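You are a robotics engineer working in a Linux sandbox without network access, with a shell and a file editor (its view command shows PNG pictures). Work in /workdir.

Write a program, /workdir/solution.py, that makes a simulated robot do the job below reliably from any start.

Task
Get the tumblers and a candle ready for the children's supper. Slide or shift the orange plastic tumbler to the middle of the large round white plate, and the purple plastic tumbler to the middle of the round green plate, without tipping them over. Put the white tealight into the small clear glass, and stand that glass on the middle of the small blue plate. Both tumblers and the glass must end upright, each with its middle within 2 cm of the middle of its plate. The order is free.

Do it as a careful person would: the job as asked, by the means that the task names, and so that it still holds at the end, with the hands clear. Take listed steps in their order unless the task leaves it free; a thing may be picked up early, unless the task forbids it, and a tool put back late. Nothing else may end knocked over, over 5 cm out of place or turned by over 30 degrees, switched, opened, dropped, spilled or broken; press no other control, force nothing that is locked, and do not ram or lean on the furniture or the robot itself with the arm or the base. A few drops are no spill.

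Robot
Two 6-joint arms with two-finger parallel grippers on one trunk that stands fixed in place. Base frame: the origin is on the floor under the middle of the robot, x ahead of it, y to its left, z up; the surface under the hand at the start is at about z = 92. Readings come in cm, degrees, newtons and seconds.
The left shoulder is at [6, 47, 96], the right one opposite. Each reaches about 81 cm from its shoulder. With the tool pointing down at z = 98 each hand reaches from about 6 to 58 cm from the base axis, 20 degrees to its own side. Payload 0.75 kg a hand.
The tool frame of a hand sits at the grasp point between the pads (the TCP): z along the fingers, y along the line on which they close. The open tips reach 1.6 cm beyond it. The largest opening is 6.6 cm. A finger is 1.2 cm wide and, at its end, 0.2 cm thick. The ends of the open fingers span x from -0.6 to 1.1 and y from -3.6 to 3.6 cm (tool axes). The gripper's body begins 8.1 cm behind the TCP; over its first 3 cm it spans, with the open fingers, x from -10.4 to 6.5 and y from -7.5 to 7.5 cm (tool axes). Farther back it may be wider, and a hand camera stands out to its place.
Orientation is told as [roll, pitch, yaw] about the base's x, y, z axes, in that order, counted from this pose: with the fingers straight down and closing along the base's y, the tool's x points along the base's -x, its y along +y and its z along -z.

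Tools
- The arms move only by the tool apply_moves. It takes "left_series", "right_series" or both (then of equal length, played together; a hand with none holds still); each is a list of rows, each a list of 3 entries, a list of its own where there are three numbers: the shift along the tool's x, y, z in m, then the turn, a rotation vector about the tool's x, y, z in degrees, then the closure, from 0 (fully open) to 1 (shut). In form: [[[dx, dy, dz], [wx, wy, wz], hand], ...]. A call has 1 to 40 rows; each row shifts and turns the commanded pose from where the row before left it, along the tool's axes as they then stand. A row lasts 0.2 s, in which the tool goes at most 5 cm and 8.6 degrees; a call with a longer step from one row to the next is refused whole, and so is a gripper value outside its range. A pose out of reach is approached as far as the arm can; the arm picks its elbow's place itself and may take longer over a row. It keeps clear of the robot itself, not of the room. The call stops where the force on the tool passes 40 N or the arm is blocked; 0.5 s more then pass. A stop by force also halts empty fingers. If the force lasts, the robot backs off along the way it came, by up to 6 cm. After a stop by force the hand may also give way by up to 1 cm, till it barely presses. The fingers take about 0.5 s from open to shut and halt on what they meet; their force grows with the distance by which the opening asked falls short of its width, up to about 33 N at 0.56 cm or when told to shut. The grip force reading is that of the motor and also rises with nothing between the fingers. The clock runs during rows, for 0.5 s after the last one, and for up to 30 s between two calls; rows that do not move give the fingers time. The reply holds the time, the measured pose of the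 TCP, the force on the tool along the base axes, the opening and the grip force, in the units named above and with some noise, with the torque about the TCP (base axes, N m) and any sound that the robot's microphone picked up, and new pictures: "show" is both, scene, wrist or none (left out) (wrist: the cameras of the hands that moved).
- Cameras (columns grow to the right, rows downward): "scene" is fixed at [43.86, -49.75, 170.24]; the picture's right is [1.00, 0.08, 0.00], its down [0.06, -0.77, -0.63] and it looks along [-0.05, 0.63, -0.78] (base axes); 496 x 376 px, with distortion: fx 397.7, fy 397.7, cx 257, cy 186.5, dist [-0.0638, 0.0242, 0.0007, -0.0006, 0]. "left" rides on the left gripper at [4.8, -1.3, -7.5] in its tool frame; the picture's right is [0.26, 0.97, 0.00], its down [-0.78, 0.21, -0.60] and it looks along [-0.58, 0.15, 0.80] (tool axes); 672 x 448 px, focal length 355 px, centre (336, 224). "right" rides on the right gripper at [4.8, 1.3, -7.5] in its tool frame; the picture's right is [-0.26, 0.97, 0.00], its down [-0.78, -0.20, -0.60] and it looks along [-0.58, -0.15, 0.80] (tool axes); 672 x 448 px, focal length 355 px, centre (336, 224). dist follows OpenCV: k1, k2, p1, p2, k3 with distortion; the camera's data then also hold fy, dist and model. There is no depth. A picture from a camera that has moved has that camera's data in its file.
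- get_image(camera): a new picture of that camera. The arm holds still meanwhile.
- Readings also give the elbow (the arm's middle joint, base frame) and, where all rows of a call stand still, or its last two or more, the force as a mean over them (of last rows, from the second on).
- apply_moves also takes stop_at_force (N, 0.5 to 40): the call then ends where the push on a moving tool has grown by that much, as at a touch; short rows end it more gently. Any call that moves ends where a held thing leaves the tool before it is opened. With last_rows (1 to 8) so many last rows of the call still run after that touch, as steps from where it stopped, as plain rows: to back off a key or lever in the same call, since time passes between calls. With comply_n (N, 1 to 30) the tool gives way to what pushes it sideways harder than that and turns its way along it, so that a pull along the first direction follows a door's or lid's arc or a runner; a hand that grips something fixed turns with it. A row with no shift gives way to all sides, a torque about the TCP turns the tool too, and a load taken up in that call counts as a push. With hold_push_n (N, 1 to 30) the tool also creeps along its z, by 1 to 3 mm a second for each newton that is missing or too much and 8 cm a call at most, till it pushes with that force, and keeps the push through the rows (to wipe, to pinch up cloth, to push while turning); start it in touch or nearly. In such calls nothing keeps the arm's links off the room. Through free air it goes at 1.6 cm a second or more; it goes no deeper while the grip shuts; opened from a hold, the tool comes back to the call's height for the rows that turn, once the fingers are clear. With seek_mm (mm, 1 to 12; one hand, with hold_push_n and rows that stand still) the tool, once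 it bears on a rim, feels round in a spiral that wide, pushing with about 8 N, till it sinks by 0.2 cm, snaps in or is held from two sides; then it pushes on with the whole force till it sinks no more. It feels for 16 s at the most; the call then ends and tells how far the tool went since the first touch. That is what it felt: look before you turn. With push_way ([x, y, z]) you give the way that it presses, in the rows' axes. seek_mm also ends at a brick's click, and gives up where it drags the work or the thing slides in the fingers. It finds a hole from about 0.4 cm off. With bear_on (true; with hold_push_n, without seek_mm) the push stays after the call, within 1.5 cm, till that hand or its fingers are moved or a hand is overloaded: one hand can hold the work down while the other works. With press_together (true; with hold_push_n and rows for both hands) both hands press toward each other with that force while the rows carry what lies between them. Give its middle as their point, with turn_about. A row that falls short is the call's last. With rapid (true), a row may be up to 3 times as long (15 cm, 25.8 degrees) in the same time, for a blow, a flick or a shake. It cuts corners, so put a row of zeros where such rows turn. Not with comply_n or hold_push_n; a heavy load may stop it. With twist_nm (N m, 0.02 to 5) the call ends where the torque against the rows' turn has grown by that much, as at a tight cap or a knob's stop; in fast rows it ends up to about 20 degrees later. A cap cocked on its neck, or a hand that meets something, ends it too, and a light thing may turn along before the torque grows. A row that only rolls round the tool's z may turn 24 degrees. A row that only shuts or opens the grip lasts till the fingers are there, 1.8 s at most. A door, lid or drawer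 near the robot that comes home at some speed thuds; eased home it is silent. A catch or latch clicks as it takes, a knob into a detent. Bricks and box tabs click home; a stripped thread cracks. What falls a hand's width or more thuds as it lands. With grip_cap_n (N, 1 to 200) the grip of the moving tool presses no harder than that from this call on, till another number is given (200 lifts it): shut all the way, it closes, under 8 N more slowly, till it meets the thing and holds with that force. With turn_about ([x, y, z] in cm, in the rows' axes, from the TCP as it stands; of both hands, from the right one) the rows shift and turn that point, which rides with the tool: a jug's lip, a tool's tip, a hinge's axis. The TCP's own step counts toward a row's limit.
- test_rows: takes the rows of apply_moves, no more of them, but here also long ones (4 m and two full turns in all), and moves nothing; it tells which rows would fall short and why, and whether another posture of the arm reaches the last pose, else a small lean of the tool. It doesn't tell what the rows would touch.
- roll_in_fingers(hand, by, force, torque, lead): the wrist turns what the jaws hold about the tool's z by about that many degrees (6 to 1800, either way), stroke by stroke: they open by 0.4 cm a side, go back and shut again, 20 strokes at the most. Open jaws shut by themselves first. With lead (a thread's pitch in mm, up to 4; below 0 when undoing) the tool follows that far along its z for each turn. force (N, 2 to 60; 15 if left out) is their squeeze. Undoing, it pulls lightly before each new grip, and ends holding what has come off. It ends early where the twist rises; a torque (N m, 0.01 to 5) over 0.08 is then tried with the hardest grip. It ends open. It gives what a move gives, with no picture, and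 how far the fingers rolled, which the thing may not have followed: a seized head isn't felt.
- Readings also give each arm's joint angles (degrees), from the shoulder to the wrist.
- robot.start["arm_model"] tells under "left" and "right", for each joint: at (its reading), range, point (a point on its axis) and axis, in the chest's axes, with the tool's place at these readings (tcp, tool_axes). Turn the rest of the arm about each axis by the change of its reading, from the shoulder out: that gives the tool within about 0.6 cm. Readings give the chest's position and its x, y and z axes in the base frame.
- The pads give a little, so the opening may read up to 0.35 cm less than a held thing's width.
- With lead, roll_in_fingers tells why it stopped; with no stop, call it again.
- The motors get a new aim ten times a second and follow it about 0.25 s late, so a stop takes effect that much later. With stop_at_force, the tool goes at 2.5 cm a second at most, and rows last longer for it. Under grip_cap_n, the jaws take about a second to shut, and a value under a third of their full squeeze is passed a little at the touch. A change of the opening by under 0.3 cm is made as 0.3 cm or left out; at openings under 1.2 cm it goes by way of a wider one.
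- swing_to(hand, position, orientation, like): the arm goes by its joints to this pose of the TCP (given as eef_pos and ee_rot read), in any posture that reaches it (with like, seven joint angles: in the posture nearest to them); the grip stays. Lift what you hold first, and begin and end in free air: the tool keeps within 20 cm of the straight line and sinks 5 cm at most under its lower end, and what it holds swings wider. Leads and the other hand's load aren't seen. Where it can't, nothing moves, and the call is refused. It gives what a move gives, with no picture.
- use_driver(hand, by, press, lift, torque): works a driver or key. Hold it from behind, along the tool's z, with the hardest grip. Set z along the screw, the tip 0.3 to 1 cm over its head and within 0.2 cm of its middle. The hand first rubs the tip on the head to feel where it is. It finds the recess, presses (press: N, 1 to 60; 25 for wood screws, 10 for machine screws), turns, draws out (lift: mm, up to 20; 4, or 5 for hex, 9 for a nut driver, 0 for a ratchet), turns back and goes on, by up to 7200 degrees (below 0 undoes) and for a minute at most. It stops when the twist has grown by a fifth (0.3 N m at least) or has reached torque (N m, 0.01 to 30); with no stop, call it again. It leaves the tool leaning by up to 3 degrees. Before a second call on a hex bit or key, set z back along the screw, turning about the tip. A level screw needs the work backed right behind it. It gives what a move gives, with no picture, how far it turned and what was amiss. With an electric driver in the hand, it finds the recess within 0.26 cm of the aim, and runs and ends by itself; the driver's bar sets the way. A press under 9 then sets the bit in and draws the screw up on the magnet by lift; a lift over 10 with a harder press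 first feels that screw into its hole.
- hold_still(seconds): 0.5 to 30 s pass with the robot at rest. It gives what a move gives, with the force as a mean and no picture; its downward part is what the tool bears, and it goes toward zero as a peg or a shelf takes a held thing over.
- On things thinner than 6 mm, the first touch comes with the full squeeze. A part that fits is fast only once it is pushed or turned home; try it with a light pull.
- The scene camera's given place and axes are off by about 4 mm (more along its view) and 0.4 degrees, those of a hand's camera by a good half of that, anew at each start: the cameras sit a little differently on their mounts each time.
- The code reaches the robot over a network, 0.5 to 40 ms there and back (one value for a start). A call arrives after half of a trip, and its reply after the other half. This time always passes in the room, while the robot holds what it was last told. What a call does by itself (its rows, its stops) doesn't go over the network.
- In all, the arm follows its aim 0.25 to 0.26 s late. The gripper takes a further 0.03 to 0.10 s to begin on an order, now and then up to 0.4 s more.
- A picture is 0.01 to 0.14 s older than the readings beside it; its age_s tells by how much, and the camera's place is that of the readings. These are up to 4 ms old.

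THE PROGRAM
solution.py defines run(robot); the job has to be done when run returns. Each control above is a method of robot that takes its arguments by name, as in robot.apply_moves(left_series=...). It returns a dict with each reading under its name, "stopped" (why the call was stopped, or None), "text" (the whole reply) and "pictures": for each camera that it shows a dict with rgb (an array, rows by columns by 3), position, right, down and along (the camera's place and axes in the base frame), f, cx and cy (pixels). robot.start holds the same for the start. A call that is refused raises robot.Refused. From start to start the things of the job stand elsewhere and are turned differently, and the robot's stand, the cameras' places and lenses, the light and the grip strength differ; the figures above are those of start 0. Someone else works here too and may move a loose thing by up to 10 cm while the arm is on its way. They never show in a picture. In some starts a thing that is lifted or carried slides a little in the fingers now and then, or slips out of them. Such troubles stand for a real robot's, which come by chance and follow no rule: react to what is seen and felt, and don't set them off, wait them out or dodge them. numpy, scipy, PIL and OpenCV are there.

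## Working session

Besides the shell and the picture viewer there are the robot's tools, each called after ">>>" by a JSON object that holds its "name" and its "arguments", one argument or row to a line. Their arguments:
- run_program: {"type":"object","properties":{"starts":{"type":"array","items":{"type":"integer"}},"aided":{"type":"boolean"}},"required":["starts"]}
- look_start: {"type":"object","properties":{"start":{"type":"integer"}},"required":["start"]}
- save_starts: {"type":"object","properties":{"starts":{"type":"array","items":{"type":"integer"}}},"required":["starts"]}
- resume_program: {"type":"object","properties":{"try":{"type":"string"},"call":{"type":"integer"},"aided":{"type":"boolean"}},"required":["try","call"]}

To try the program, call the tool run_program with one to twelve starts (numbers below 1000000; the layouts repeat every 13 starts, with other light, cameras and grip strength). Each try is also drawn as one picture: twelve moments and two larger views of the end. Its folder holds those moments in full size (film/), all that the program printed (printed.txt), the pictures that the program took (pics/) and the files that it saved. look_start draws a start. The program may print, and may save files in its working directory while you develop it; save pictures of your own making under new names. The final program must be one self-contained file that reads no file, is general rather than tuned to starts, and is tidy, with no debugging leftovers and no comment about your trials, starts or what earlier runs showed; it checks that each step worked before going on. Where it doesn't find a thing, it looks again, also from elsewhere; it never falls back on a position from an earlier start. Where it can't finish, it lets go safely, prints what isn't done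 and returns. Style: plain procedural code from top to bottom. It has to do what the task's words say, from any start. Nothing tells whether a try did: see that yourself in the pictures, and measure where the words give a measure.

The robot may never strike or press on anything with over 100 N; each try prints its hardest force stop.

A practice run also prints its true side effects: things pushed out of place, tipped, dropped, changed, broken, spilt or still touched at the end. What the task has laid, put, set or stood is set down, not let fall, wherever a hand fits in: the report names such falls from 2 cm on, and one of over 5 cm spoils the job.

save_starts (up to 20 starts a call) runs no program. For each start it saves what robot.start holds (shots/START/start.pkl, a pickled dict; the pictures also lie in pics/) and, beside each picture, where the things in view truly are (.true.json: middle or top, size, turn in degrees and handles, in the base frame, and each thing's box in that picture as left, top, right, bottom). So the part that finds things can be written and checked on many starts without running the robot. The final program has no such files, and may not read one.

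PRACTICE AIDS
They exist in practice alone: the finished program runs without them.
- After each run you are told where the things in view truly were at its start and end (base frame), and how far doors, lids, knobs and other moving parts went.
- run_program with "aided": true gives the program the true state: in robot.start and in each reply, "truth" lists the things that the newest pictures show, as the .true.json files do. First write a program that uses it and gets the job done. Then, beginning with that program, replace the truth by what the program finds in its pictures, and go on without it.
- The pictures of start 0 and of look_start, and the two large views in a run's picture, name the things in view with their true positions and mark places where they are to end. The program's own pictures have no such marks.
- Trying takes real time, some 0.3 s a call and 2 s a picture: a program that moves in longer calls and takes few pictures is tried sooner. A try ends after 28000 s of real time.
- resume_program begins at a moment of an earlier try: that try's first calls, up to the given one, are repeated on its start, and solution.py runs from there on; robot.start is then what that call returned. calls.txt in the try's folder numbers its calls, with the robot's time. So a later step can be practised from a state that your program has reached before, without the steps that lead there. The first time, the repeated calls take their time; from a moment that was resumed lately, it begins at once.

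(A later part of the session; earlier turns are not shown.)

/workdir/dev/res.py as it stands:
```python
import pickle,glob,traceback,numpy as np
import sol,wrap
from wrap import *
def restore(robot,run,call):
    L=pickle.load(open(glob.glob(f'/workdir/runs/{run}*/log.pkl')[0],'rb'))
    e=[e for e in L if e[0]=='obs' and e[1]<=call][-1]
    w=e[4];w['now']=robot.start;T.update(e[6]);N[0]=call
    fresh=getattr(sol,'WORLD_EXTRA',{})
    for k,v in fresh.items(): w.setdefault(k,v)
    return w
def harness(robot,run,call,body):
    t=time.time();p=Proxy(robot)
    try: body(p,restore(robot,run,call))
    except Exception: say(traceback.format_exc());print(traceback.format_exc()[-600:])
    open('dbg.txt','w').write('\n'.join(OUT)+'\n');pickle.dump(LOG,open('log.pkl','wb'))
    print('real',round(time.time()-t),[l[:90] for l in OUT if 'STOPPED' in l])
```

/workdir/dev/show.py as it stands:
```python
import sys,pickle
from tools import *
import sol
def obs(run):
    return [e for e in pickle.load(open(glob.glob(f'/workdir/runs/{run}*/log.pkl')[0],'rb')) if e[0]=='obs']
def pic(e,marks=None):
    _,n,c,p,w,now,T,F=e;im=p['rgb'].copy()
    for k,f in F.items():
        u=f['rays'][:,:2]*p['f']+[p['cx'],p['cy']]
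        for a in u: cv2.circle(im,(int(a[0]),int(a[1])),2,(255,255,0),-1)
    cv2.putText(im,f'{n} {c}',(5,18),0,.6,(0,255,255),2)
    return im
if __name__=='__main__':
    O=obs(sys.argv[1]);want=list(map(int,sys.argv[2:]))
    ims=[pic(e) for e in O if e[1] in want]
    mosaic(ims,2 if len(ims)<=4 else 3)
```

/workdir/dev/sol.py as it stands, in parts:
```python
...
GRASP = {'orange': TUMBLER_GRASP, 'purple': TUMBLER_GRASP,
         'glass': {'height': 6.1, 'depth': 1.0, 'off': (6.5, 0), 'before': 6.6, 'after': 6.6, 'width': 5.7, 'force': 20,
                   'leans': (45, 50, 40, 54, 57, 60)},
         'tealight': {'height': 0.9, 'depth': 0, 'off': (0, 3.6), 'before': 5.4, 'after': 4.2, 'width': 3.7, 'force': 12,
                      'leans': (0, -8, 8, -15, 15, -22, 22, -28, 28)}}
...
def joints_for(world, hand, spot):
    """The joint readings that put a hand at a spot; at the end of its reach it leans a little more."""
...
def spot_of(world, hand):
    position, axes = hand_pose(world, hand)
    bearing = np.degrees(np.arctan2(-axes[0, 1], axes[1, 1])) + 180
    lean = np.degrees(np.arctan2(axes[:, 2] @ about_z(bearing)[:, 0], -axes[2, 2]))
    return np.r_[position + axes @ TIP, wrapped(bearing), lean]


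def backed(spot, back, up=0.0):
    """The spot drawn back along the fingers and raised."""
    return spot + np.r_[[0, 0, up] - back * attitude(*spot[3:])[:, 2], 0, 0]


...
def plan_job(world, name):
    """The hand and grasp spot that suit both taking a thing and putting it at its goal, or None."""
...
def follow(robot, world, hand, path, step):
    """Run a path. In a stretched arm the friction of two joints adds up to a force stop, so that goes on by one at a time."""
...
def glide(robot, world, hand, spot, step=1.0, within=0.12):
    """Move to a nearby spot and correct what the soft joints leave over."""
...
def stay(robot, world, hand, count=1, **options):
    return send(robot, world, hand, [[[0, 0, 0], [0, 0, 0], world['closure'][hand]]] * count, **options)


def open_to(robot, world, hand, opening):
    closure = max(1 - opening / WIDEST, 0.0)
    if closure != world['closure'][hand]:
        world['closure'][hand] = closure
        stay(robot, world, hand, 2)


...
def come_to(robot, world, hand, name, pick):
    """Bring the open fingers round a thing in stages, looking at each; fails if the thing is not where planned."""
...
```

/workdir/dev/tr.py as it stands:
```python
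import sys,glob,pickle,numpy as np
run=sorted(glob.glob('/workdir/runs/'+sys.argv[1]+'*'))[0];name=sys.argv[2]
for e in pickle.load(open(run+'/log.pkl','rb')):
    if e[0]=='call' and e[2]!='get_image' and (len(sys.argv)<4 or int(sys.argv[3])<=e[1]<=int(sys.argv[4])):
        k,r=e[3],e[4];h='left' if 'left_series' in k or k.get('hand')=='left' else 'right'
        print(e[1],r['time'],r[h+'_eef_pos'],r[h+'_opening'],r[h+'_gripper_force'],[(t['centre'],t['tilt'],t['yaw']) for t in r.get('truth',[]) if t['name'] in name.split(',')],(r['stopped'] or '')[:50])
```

```bash
cd /workdir/dev && python3 tr.py 011 'juice glass' 79 200; python3 tr.py 007_start3 'juice glass,tealight' 71 76
```

```text
79 132.5 [44.28, 14.37, 98.31] 5.69 17.9 [([44.4, 13.1, 96.0], 0, -101.0)] 
80 133.6 [44.13, 14.44, 98.3] 5.69 18.1 [([44.3, 13.2, 96.0], 0, -101.0)] 
81 134.9 [44.15, 14.4, 98.89] 5.69 17.4 [([44.4, 13.2, 96.6], 0, -101.0)] 
82 136.0 [44.18, 14.31, 100.05] 5.69 18.0 [([44.4, 13.1, 97.7], 1, -102.0)] 
83 136.9 [44.21, 14.25, 100.79] 5.69 17.8 [([44.5, 13.1, 98.5], 1, -102.0)] 
84 137.9 [44.2, 14.21, 101.26] 5.69 17.7 [([44.5, 13.0, 99.0], 1, -101.0)] 
85 138.8 [44.1, 14.21, 102.05] 5.69 17.8 [([44.4, 13.0, 99.8], 1, -102.0)] 
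86 139.7 [44.13, 14.1, 102.49] 5.69 17.5 [([44.4, 12.9, 100.2], 1, -102.0)] 
87 140.6 [44.1, 14.2, 103.01] 5.69 18.1 [([44.4, 13.1, 100.8], 1, -102.0)] 
88 141.5 [44.03, 14.12, 103.71] 5.69 16.7 [([44.3, 13.0, 101.4], 1, -102.0)] 
89 142.7 [44.17, 14.27, 104.39] 5.69 17.6 [([44.5, 13.1, 102.1], 1, -102.0)] 
90 143.8 [44.19, 14.14, 105.04] 5.69 17.6 [([44.5, 13.0, 102.8], 1, -101.0)] 
71 129.7 [43.91, -11.7, 98.48] 6.55 0.1 [([45.4, -12.6, 93.6], 0, 6.0), ([45.5, -12.4, 96.0], 0, -38.0)] 
72 131.4 [44.06, -11.67, 98.57] 5.65 18.8 [([45.4, -12.5, 93.7], 0, 7.0), ([45.5, -12.3, 96.0], 0, -37.0)] 
73 134.3 [44.14, -11.8, 101.82] 0.24 0.1 [([46.4, -12.7, 93.6], 0, 14.0), ([46.4, -12.6, 96.0], 0, -28.0)] stopped in row 5 (right hand): the held thing left
74 135.7 [44.13, -11.83, 101.82] 6.58 0.1 [([46.4, -12.7, 93.6], 0, 14.0), ([46.4, -12.6, 96.0], 0, -28.0)] 
75 137.6 [39.56, -13.46, 105.79] 6.58 0.0 [([46.4, -12.7, 93.6], 0, 14.0), ([46.4, -12.6, 96.0], 0, -28.0)] 
76 138.3 [39.43, -13.43, 105.77] 6.58 0.0 [([46.4, -12.7, 93.6], 0, 14.0), ([46.4, -12.6, 96.0], 0, -28.0)] 
```

```bash
cd /workdir/dev && cat > ../solution.py <<'EOF'
import sys
sys.path.insert(0,'/workdir/dev')
from res import *
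def body(robot,w):
    hand,pick=sol.plan_job(w,'glass')
    sol.come_to(robot,w,hand,'glass',pick)
    sol.stay(robot,w,hand,3)
    for k in range(4):
        w['closure'][hand]=1.0
        sol.stay(robot,w,hand,4,grip_cap_n=20)
        s=sol.spot_of(w,hand)
        if not sol.glide(robot,w,hand,sol.backed(s,0,3.7),1.2,0.25): break
        sol.glide(robot,w,hand,sol.backed(s,0,0.5),0.8,0.25)
        sol.follow(robot,w,hand,[sol.joints_for(w,hand,sol.backed(s,0,-0.1))],0.3)
        sol.open_to(robot,w,hand,6.6)
def run(robot): harness(robot,'008_start5',71,body)
EOF
```

```text
(no output)
```

>>> {"name": "resume_program", "arguments": {
  "try": "008_start5",
  "call": 71,
  "aided": true
}}

```text
start 5: the program ran to its end; ended at 170 s after 36 calls; force stops 0; side effects: none; picture: runs/012_start5/film.png
truly, at the start (base frame, cm): orange beaker middle [42.0, 28.3, 96.8], turned -90.0 degrees; plate5 top [42.0, 32.8, 92.5], turned -90.0 degrees; purple beaker middle [42.0, -7.9, 96.8], turned -90.0 degrees; tealight middle [27.1, 8.2, 92.7], turned 72.0 degrees; juice glass middle [44.4, 13.2, 96.0], turned -101.0 degrees; side plate4 top [66.1, 14.5, 92.5], turned 8.0 degrees; dinner plate middle [42.0, 32.8, 93.1], turned -90.0 degrees; gas hob front left knob middle [35.5, 46.5, 94.0], turned to 0.0 degrees (shut 0.0, open 160.0); thermostat minus button middle [29.5, -70.7, 95.2], slid to -0.0 (shut 0.0, open 0.2); room thermostat middle [28.6, -73.2, 96.8], turned -152.0 degrees; thermostat plus button middle [26.0, -72.6, 95.2], slid to -0.0 (shut 0.0, open 0.2); gas hob back left knob middle [47.2, 46.5, 94.0], turned to 0.0 degrees (shut 0.0, open 160.0); black filling valve middle [44.0, -73.4, 97.0], turned to 0.0 degrees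 (shut 0.0, open 90.0); blue filling valve middle [55.0, -75.4, 113.0], turned to 0.0 degrees (shut 0.0, open 90.0); blue beaker middle [64.0, 30.8, 96.3], turned -90.0 degrees; gas hob back right knob middle [58.8, 46.5, 94.0], turned to 0.0 degrees (shut 0.0, open 160.0)
truly, at the end (base frame, cm): orange beaker middle [42.2, 33.0, 96.8], turned -91.0 degrees; purple beaker middle [41.8, -11.4, 96.8], turned -90.0 degrees; tealight middle [44.6, 13.1, 93.6], turned 68.0 degrees; juice glass middle [44.5, 13.0, 96.0], turned -106.0 degrees; side plate4 top [66.1, 14.5, 92.5], turned 8.0 degrees; dinner plate middle [42.0, 32.8, 93.1], turned -90.0 degrees; side plate middle [66.1, 14.5, 93.1], turned 8.0 degrees; green plate middle [42.0, -11.2, 93.1], turned -90.0 degrees; blue beaker middle [64.0, 30.8, 96.3], turned -90.0 degrees; washing machine program dial middle [26.4, 8.4, 78.5], turned to 0.0 degrees (shut 0.0, open 315.0); washing machine soap drawer middle [33.5, 26.6, 77.1], slid to 0.0 (shut 0.0, open 18.0); thermostat minus button middle [29.5, -70.7, 95.2], slid to -0.0 (shut 0.0, open 0.2); room thermostat middle [28.6, -73.2, 96.8], turned -152.0 degrees; thermostat plus button middle [26.0, -72.6, 95.2], slid to -0.0 (shut 0.0, open 0.2); gas hob back left knob middle [47.2, 46.5, 94.0], turned to 0.0 degrees (shut 0.0, open 160.0); gas hob front left knob middle [35.5, 46.5, 94.0], turned to 0.0 degrees (shut 0.0, open 160.0)
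truly, parts that move: gas hob front left knob turns from 0 (shut) to 160 (open) degrees: 0 at the start, 0 to 0 on the way, 0 at the end; thermostat minus button slides from 0 (shut) to 2 (open) mm: -0 at the start, -0 to -0 on the way, -0 at the end; thermostat plus button slides from 0 (shut) to 2 (open) mm: -0 at the start, -0 to -0 on the way, -0 at the end; gas hob back left knob turns from 0 (shut) to 160 (open) degrees: 0 at the start, 0 to 0 on the way, 0 at the end; black filling valve turns from 0 (shut) to 90 (open) degrees: 0 at the start, 0 to 0 on the way, 0 at the end; blue filling valve turns from 0 (shut) to 90 (open) degrees: 0 at the start, 0 to 0 on the way, 0 at the end; gas hob back right knob turns from 0 (shut) to 160 (open) degrees: 0 at the start, 0 to 0 on the way, 0 at the end; washing machine soap drawer slides from 0 (shut) to 180 (open) mm: 0 at the start, 0 to 0 on the way, 0 at the end
real 172 []
```

```bash
cd /workdir/dev && python3 tr.py 012 'juice glass' 78 200
```

```text
78 132.1 [44.05, 14.42, 98.1] 6.55 0.0 [([44.4, 13.2, 96.0], 0, -101.0)] 
79 133.2 [44.1, 14.4, 98.12] 6.55 0.0 [([44.4, 13.2, 96.0], 0, -101.0)] 
80 134.9 [44.29, 14.36, 98.23] 5.67 18.1 [([44.5, 13.2, 96.0], 1, -101.0)] 
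81 136.5 [44.01, 14.44, 100.71] 5.67 17.5 [([44.2, 13.4, 98.5], 1, -101.0)] 
82 137.6 [44.21, 14.26, 102.0] 5.67 17.1 [([44.5, 13.2, 99.8], 1, -102.0)] 
83 139.3 [44.36, 14.28, 99.45] 5.62 16.0 [([44.5, 13.1, 97.3], 3, -105.0)] 
84 140.2 [44.08, 14.3, 98.72] 5.62 15.5 [([44.2, 13.1, 96.5], 3, -105.0)] 
85 141.3 [44.28, 14.32, 98.32] 5.62 15.9 [([44.3, 13.1, 96.1], 2, -105.0)] 
86 142.5 [44.28, 14.33, 98.29] 6.61 0.0 [([44.5, 13.1, 96.0], 0, -105.0)] 
87 144.2 [44.32, 14.37, 98.28] 5.63 18.1 [([44.5, 13.1, 96.0], 0, -105.0)] 
88 145.7 [44.3, 14.17, 101.13] 5.63 16.7 [([44.6, 13.0, 98.9], 1, -105.0)] 
89 146.6 [44.16, 14.26, 101.89] 5.63 17.6 [([44.5, 13.1, 99.7], 0, -105.0)] 
90 148.2 [44.15, 14.32, 99.64] 5.63 17.6 [([44.4, 13.0, 97.4], 1, -105.0)] 
91 149.3 [44.25, 14.54, 98.57] 5.63 17.4 [([44.5, 13.3, 96.3], 0, -105.0)] 
92 150.4 [44.3, 14.35, 98.31] 5.63 17.6 [([44.5, 13.1, 96.0], 0, -105.0)] 
93 151.3 [44.35, 14.4, 98.26] 6.61 0.1 [([44.5, 13.1, 96.0], 0, -105.0)] 
94 153.2 [44.33, 14.41, 98.18] 5.63 17.7 [([44.6, 13.1, 96.0], 0, -105.0)] 
95 154.8 [44.27, 14.15, 101.17] 5.63 18.0 [([44.6, 13.0, 99.0], 1, -105.0)] 
96 155.8 [44.11, 14.4, 101.69] 5.63 17.6 [([44.4, 13.2, 99.5], 0, -105.0)] 
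97 157.3 [44.4, 14.33, 99.6] 5.63 17.6 [([44.7, 13.0, 97.5], 1, -104.0)] 
98 158.4 [44.32, 14.37, 98.6] 5.63 17.6 [([44.6, 13.1, 96.4], 1, -105.0)] 
99 159.5 [44.38, 14.39, 98.19] 5.63 18.1 [([44.6, 13.1, 96.0], 0, -105.0)] 
100 160.7 [44.36, 14.35, 98.15] 6.61 0.2 [([44.6, 13.1, 96.0], 0, -105.0)] 
101 162.4 [44.41, 14.36, 98.14] 5.63 17.9 [([44.6, 13.1, 96.0], 0, -105.0)] 
102 163.9 [44.09, 14.22, 100.84] 5.63 17.1 [([44.4, 13.1, 98.7], 1, -105.0)] 
103 164.8 [44.43, 14.24, 101.8] 5.63 16.9 [([44.7, 13.0, 99.7], 0, -105.0)] 
104 166.5 [44.38, 14.61, 99.29] 5.63 17.7 [([44.7, 13.3, 97.2], 1, -105.0)] 
105 167.4 [44.33, 14.3, 98.57] 5.63 17.1 [([44.6, 13.0, 96.4], 0, -105.0)] 
106 168.9 [44.32, 14.26, 98.14] 5.62 17.6 [([44.5, 13.0, 96.0], 0, -106.0)] 
107 170.0 [44.35, 14.28, 98.13] 6.61 0.0 [([44.5, 13.0, 96.0], 0, -106.0)] 
```

```bash
cd /workdir/dev && cat > ../solution.py <<'EOF'
import sys
sys.path.insert(0,'/workdir/dev')
from res import *
def body(robot,w):
    sol.GRASP['glass'].update(force=15,height=3.4,leans=(40,),width=5.4)
    hand,pick=sol.plan_job(w,'glass')
    sol.come_to(robot,w,hand,'glass',pick)
    for k in range(3):
        w['closure'][hand]=1.0
        sol.stay(robot,w,hand,4,grip_cap_n=15)
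        s=sol.spot_of(w,hand)
        if not sol.glide(robot,w,hand,sol.backed(s,0,4.8),1.2,0.25): break
        sol.glide(robot,w,hand,sol.backed(s,0,0.5),0.8,0.25)
        sol.follow(robot,w,hand,[sol.joints_for(w,hand,sol.backed(s,0,-0.1))],0.3)
        sol.open_to(robot,w,hand,6.6)
def run(robot): harness(robot,'008_start5',71,body)
EOF
```

```text
(no output)
```

>>> {"name": "resume_program", "arguments": {
  "try": "008_start5",
  "call": 71,
  "aided": true
}}

```text
start 5: the program ran to its end; ended at 166 s after 34 calls; force stops 0; side effects: none; picture: runs/013_start5/film.png
truly, at the start (base frame, cm): orange beaker middle [42.0, 28.3, 96.8], turned -90.0 degrees; plate5 top [42.0, 32.8, 92.5], turned -90.0 degrees; purple beaker middle [42.0, -7.9, 96.8], turned -90.0 degrees; tealight middle [27.1, 8.2, 92.7], turned 72.0 degrees; juice glass middle [44.4, 13.2, 96.0], turned -101.0 degrees; side plate4 top [66.1, 14.5, 92.5], turned 8.0 degrees; dinner plate middle [42.0, 32.8, 93.1], turned -90.0 degrees; gas hob front left knob middle [35.5, 46.5, 94.0], turned to 0.0 degrees (shut 0.0, open 160.0); thermostat minus button middle [29.5, -70.7, 95.2], slid to -0.0 (shut 0.0, open 0.2); room thermostat middle [28.6, -73.2, 96.8], turned -152.0 degrees; thermostat plus button middle [26.0, -72.6, 95.2], slid to -0.0 (shut 0.0, open 0.2); gas hob back left knob middle [47.2, 46.5, 94.0], turned to 0.0 degrees (shut 0.0, open 160.0); black filling valve middle [44.0, -73.4, 97.0], turned to 0.0 degrees (shut 0.0, open 90.0); blue filling valve middle [55.0, -75.4, 113.0], turned to 0.0 degrees (shut 0.0, open 90.0); blue beaker middle [64.0, 30.8, 96.3], turned -90.0 degrees; gas hob back right knob middle [58.8, 46.5, 94.0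], turned to 0.0 degrees (shut 0.0, open 160.0)
truly, at the end (base frame, cm): orange beaker middle [42.2, 33.0, 96.8], turned -91.0 degrees; purple beaker middle [41.8, -11.4, 96.8], turned -90.0 degrees; tealight middle [44.5, 12.8, 93.6], turned 71.0 degrees; juice glass middle [44.7, 12.7, 96.0], turned -107.0 degrees; side plate4 top [66.1, 14.5, 92.5], turned 8.0 degrees; dinner plate middle [42.0, 32.8, 93.1], turned -90.0 degrees; side plate middle [66.1, 14.5, 93.1], turned 8.0 degrees; green plate middle [42.0, -11.2, 93.1], turned -90.0 degrees; washing machine program dial middle [26.4, 8.4, 78.5], turned to 0.0 degrees (shut 0.0, open 315.0); washing machine soap drawer middle [33.5, 26.6, 77.1], slid to 0.0 (shut 0.0, open 18.0); blue beaker middle [64.0, 30.8, 96.3], turned -90.0 degrees; thermostat minus button middle [29.5, -70.7, 95.2], slid to -0.0 (shut 0.0, open 0.2); room thermostat middle [28.6, -73.2, 96.8], turned -152.0 degrees; thermostat plus button middle [26.0, -72.6, 95.2], slid to -0.0 (shut 0.0, open 0.2); gas hob back left knob middle [47.2, 46.5, 94.0], turned to 0.0 degrees (shut 0.0, open 160.0); gas hob front left knob middle [35.5, 46.5, 94.0], turned to 0.0 degrees (shut 0.0, open 160.0)
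truly, parts that move: gas hob front left knob turns from 0 (shut) to 160 (open) degrees: 0 at the start, 0 to 0 on the way, 0 at the end; thermostat minus button slides from 0 (shut) to 2 (open) mm: -0 at the start, -0 to -0 on the way, -0 at the end; thermostat plus button slides from 0 (shut) to 2 (open) mm: -0 at the start, -0 to -0 on the way, -0 at the end; gas hob back left knob turns from 0 (shut) to 160 (open) degrees: 0 at the start, 0 to 0 on the way, 0 at the end; black filling valve turns from 0 (shut) to 90 (open) degrees: 0 at the start, 0 to 0 on the way, 0 at the end; blue filling valve turns from 0 (shut) to 90 (open) degrees: 0 at the start, 0 to 0 on the way, 0 at the end; gas hob back right knob turns from 0 (shut) to 160 (open) degrees: 0 at the start, 0 to 0 on the way, 0 at the end; washing machine soap drawer slides from 0 (shut) to 180 (open) mm: 0 at the start, 0 to 0 on the way, 0 at the end
real 159 []
```

```bash
cd /workdir/dev && python3 tr.py 013 'juice glass' 82 200
```

```text
82 134.1 [44.05, 14.34, 95.76] 6.55 0.0 [([44.4, 13.2, 96.0], 0, -101.0)] 
83 136.1 [44.14, 14.29, 95.62] 5.36 14.6 [([44.4, 13.1, 96.0], 0, -101.0)] 
84 137.9 [43.95, 14.29, 99.33] 5.36 14.3 [([44.4, 13.2, 99.7], 2, -101.0)] 
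85 138.8 [44.01, 14.09, 100.52] 5.36 15.4 [([44.4, 13.0, 100.9], 1, -101.0)] 
86 140.7 [44.21, 14.31, 96.72] 5.36 14.4 [([44.5, 13.1, 97.1], 1, -101.0)] 
87 141.6 [44.12, 14.35, 96.12] 5.36 14.4 [([44.4, 13.1, 96.5], 1, -101.0)] 
88 142.8 [44.03, 14.2, 95.65] 5.36 14.4 [([44.3, 13.0, 96.0], 0, -102.0)] 
89 143.7 [44.01, 14.13, 95.54] 6.55 0.1 [([44.4, 13.0, 96.0], 0, -102.0)] 
90 145.6 [44.06, 14.13, 95.51] 5.35 14.5 [([44.4, 12.9, 96.0], 0, -102.0)] 
91 147.3 [43.88, 13.87, 99.5] 5.35 14.7 [([44.3, 12.7, 100.0], 1, -102.0)] 
92 148.2 [43.8, 13.9, 100.3] 5.35 14.9 [([44.2, 12.8, 100.8], 0, -102.0)] 
93 150.2 [44.01, 14.16, 96.74] 5.35 14.4 [([44.3, 13.0, 97.3], 1, -102.0)] 
94 150.9 [44.12, 14.23, 96.06] 5.35 14.6 [([44.4, 13.0, 96.6], 0, -101.0)] 
95 152.0 [44.22, 14.12, 95.49] 5.35 14.8 [([44.5, 12.9, 96.0], 0, -102.0)] 
96 153.1 [44.2, 14.11, 95.46] 6.61 0.2 [([44.5, 12.9, 96.0], 0, -102.0)] 
97 155.2 [44.17, 14.08, 95.41] 5.35 14.7 [([44.5, 12.8, 96.0], 0, -102.0)] 
98 157.0 [43.95, 13.76, 99.44] 5.35 14.7 [([44.4, 12.6, 100.0], 1, -102.0)] 
99 157.9 [44.18, 14.04, 100.26] 5.35 15.2 [([44.6, 12.9, 100.9], 0, -101.0)] 
100 159.8 [44.59, 13.74, 98.73] 5.65 15.8 [([44.8, 12.5, 96.4], 11, -107.0)] 
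101 161.8 [43.89, 14.08, 95.08] 5.2 13.4 [([44.4, 12.8, 96.0], 0, -107.0)] 
102 162.9 [43.85, 14.21, 95.08] 5.2 12.4 [([44.4, 12.9, 96.0], 1, -107.0)] 
103 164.1 [44.09, 14.03, 95.41] 5.2 13.4 [([44.6, 12.7, 96.4], 1, -107.0)] 
104 165.0 [44.08, 14.03, 95.21] 5.2 12.1 [([44.6, 12.7, 96.2], 1, -107.0)] 
105 166.1 [44.07, 14.03, 95.21] 6.61 0.2 [([44.7, 12.7, 96.0], 0, -107.0)] 
```

```bash
cd /workdir/dev && cat marks.py; grep -h "obs\|load" ../runs/010*/dbg.txt | cut -c1-170; rm -f m.png; python3 marks.py 008_start1:4:glass 008_start1:0:glass; grep -n "look_at" ../runs/008_start1/dbg.txt | cut -c1-100
```

```text
import sys,copy
from show import *
from sol import *
np.set_printoptions(suppress=True,precision=2,linewidth=220)
def view_for(e):
    _,n,c,p,w,now,T,F=e;w=copy.deepcopy(w);w['now']=now;got={}
    orig=sol.find_things
    def ft(world,view,*a): got['v']=view;got['a']=a;got['f']=orig(world,view,*a);return got['f']
    sol.find_things=ft;observe(w,c,p);sol.find_things=orig
    return w,got
if __name__=='__main__':
  ims=[]
  for spec in sys.argv[1:]:
    run,n,name=spec.split(':')[:3];e=[e for e in obs(run) if e[1]==int(n)][0]
    fo=sol.fit_outline
    def f2(view,nm,level,xy,scale,doubt):
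        r=fo(view,nm,level,xy,scale,doubt)
        if nm==name: print(spec,xy,round(scale,2),r and {k:np.round(v,2) for k,v in r.items() if k not in('rays','blur')})
        return r
    sol.fit_outline=f2;w,g=view_for(e);sol.fit_outline=fo
    v=g['v'];im=e[3]['rgb'];k=1 if e[2]!='scene' else 3
    im=cv2.resize(im,None,fx=k,fy=k,interpolation=cv2.INTER_CUBIC)
    for u in v['marks'][name][0]*k: im[int(u[1]),int(u[0])]=(255,255,0)
    if k>1:
        c=(to_pixels(v,foot_of(w,name)+[0,0,4])*k).astype(int);im=np.pad(im,((400,400),(400,400),(0,0)))[c[1]+176:c[1]+624,c[0]+64:c[0]+736]
    ims.append(im)
  mosaic(ims,3)
[73]   obs left gr(0.58,1.00)[0.8,-0.6,-0.1] pu(0.47,1.00)[0.7,-0.6,0.6] gl(1.00,1.00)[0.7,-0.4,0.1] te(0.81,0.81)[0.5,-0.3,1.1] [-0.7, -0.1, 0.0, 3.2, -0.9, 3.0, 0.4, -0
[76]   obs left gl(0.53,1.00)[0.7,-0.4,0.0] te(0.72,0.72)[0.5,-0.3,1.2] [-0.7, -0.1, 0.1, 3.2, -0.9, 3.0, 0.4, -0.9, -0.3]
[80]   obs left gl(0.67,1.00)[0.7,-0.4,0.1] te(1.00,1.00)[0.5,-0.3,1.1] [-0.7, -0.1, 0.1, 3.2, -0.6, 3.0, 0.4, -0.9, -0.2]
[83]   obs left gl(0.64,1.00)[0.7,-0.4,0.1] te(1.00,1.00)[0.6,-0.3,1.0] [-0.7, -0.1, 0.1, 3.2, -0.4, 3.0, 0.4, -0.9, -0.2]
[90]   obs left bl(0.69,1.00)[0.6,-0.3,-0.0] te(0.81,0.81)[0.7,-0.4,5.4] [-0.7, -0.4, -0.0, 3.2, -0.5, 3.1, 0.4, -1.0, -0.2]
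[90]   load [0.63 0.05 2.57] -> [0.71 0.16 2.97] False op 5.36 10.6
[95]   obs left bl(0.47,0.89)[0.6,-0.4,-0.1] gl(0.56,1.00)[0.7,-0.4,0.6] te(0.86,0.86)[0.4,-0.3,1.6] [-0.7, -0.3, 0.1, 3.2, -0.3, 3.0, 0.5, -1.0, -0.1]
008_start1:4:glass [ 30.32 -23.39] 1.0 {'xy': array([ 30.29, -23.59]), 'share': np.float64(0.72), 'of_visible': np.float64(0.72), 'score': np.float64(1.44)}
008_start1:4:glass [60.48  5.03] 0.93 {'xy': array([60.67,  4.79]), 'share': np.float64(0.28), 'of_visible': np.float64(0.28), 'score': np.float64(0.55)}
008_start1:4:glass [ 38.45 -37.31] 0.8 None
008_start1:0:glass [ 30.03 -23.97] 1.0 {'xy': array([ 30.09, -23.93]), 'share': np.float64(0.69), 'of_visible': np.float64(0.69), 'score': np.float64(1.39)}
008_start1:0:glass [60.48  4.74] 0.93 {'xy': array([60.75,  4.56]), 'share': np.float64(0.42), 'of_visible': np.float64(0.42), 'score': np.float64(0.78)}
008_start1:0:glass [ 61.93 -20.78] 1.25 {'xy': array([ 61.13, -20.81]), 'share': np.float64(0.36), 'of_visible': np.float64(0.36), 'score': np.float64(0.69)}
9:[6] look_at [] {'orange', 'spare', 'tealight', 'white'} t 12.7
13:[9] look_at [] {'orange', 'tealight', 'white'} t 24.5
18:[11] look_at [] {'orange', 'spare', 'blue', 'white'} t 28.0
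23:[13] look_at [] {'orange', 'white'} t 32.0
30:[16] look_at [] {'orange', 'green', 'blue', 'white'} t 41.4
37:[19] look_at [] {'orange', 'spare', 'white'} t 51.0
44:[22] look_at [] {'purple', 'green', 'glass', 'tealight'} t 59.5
```

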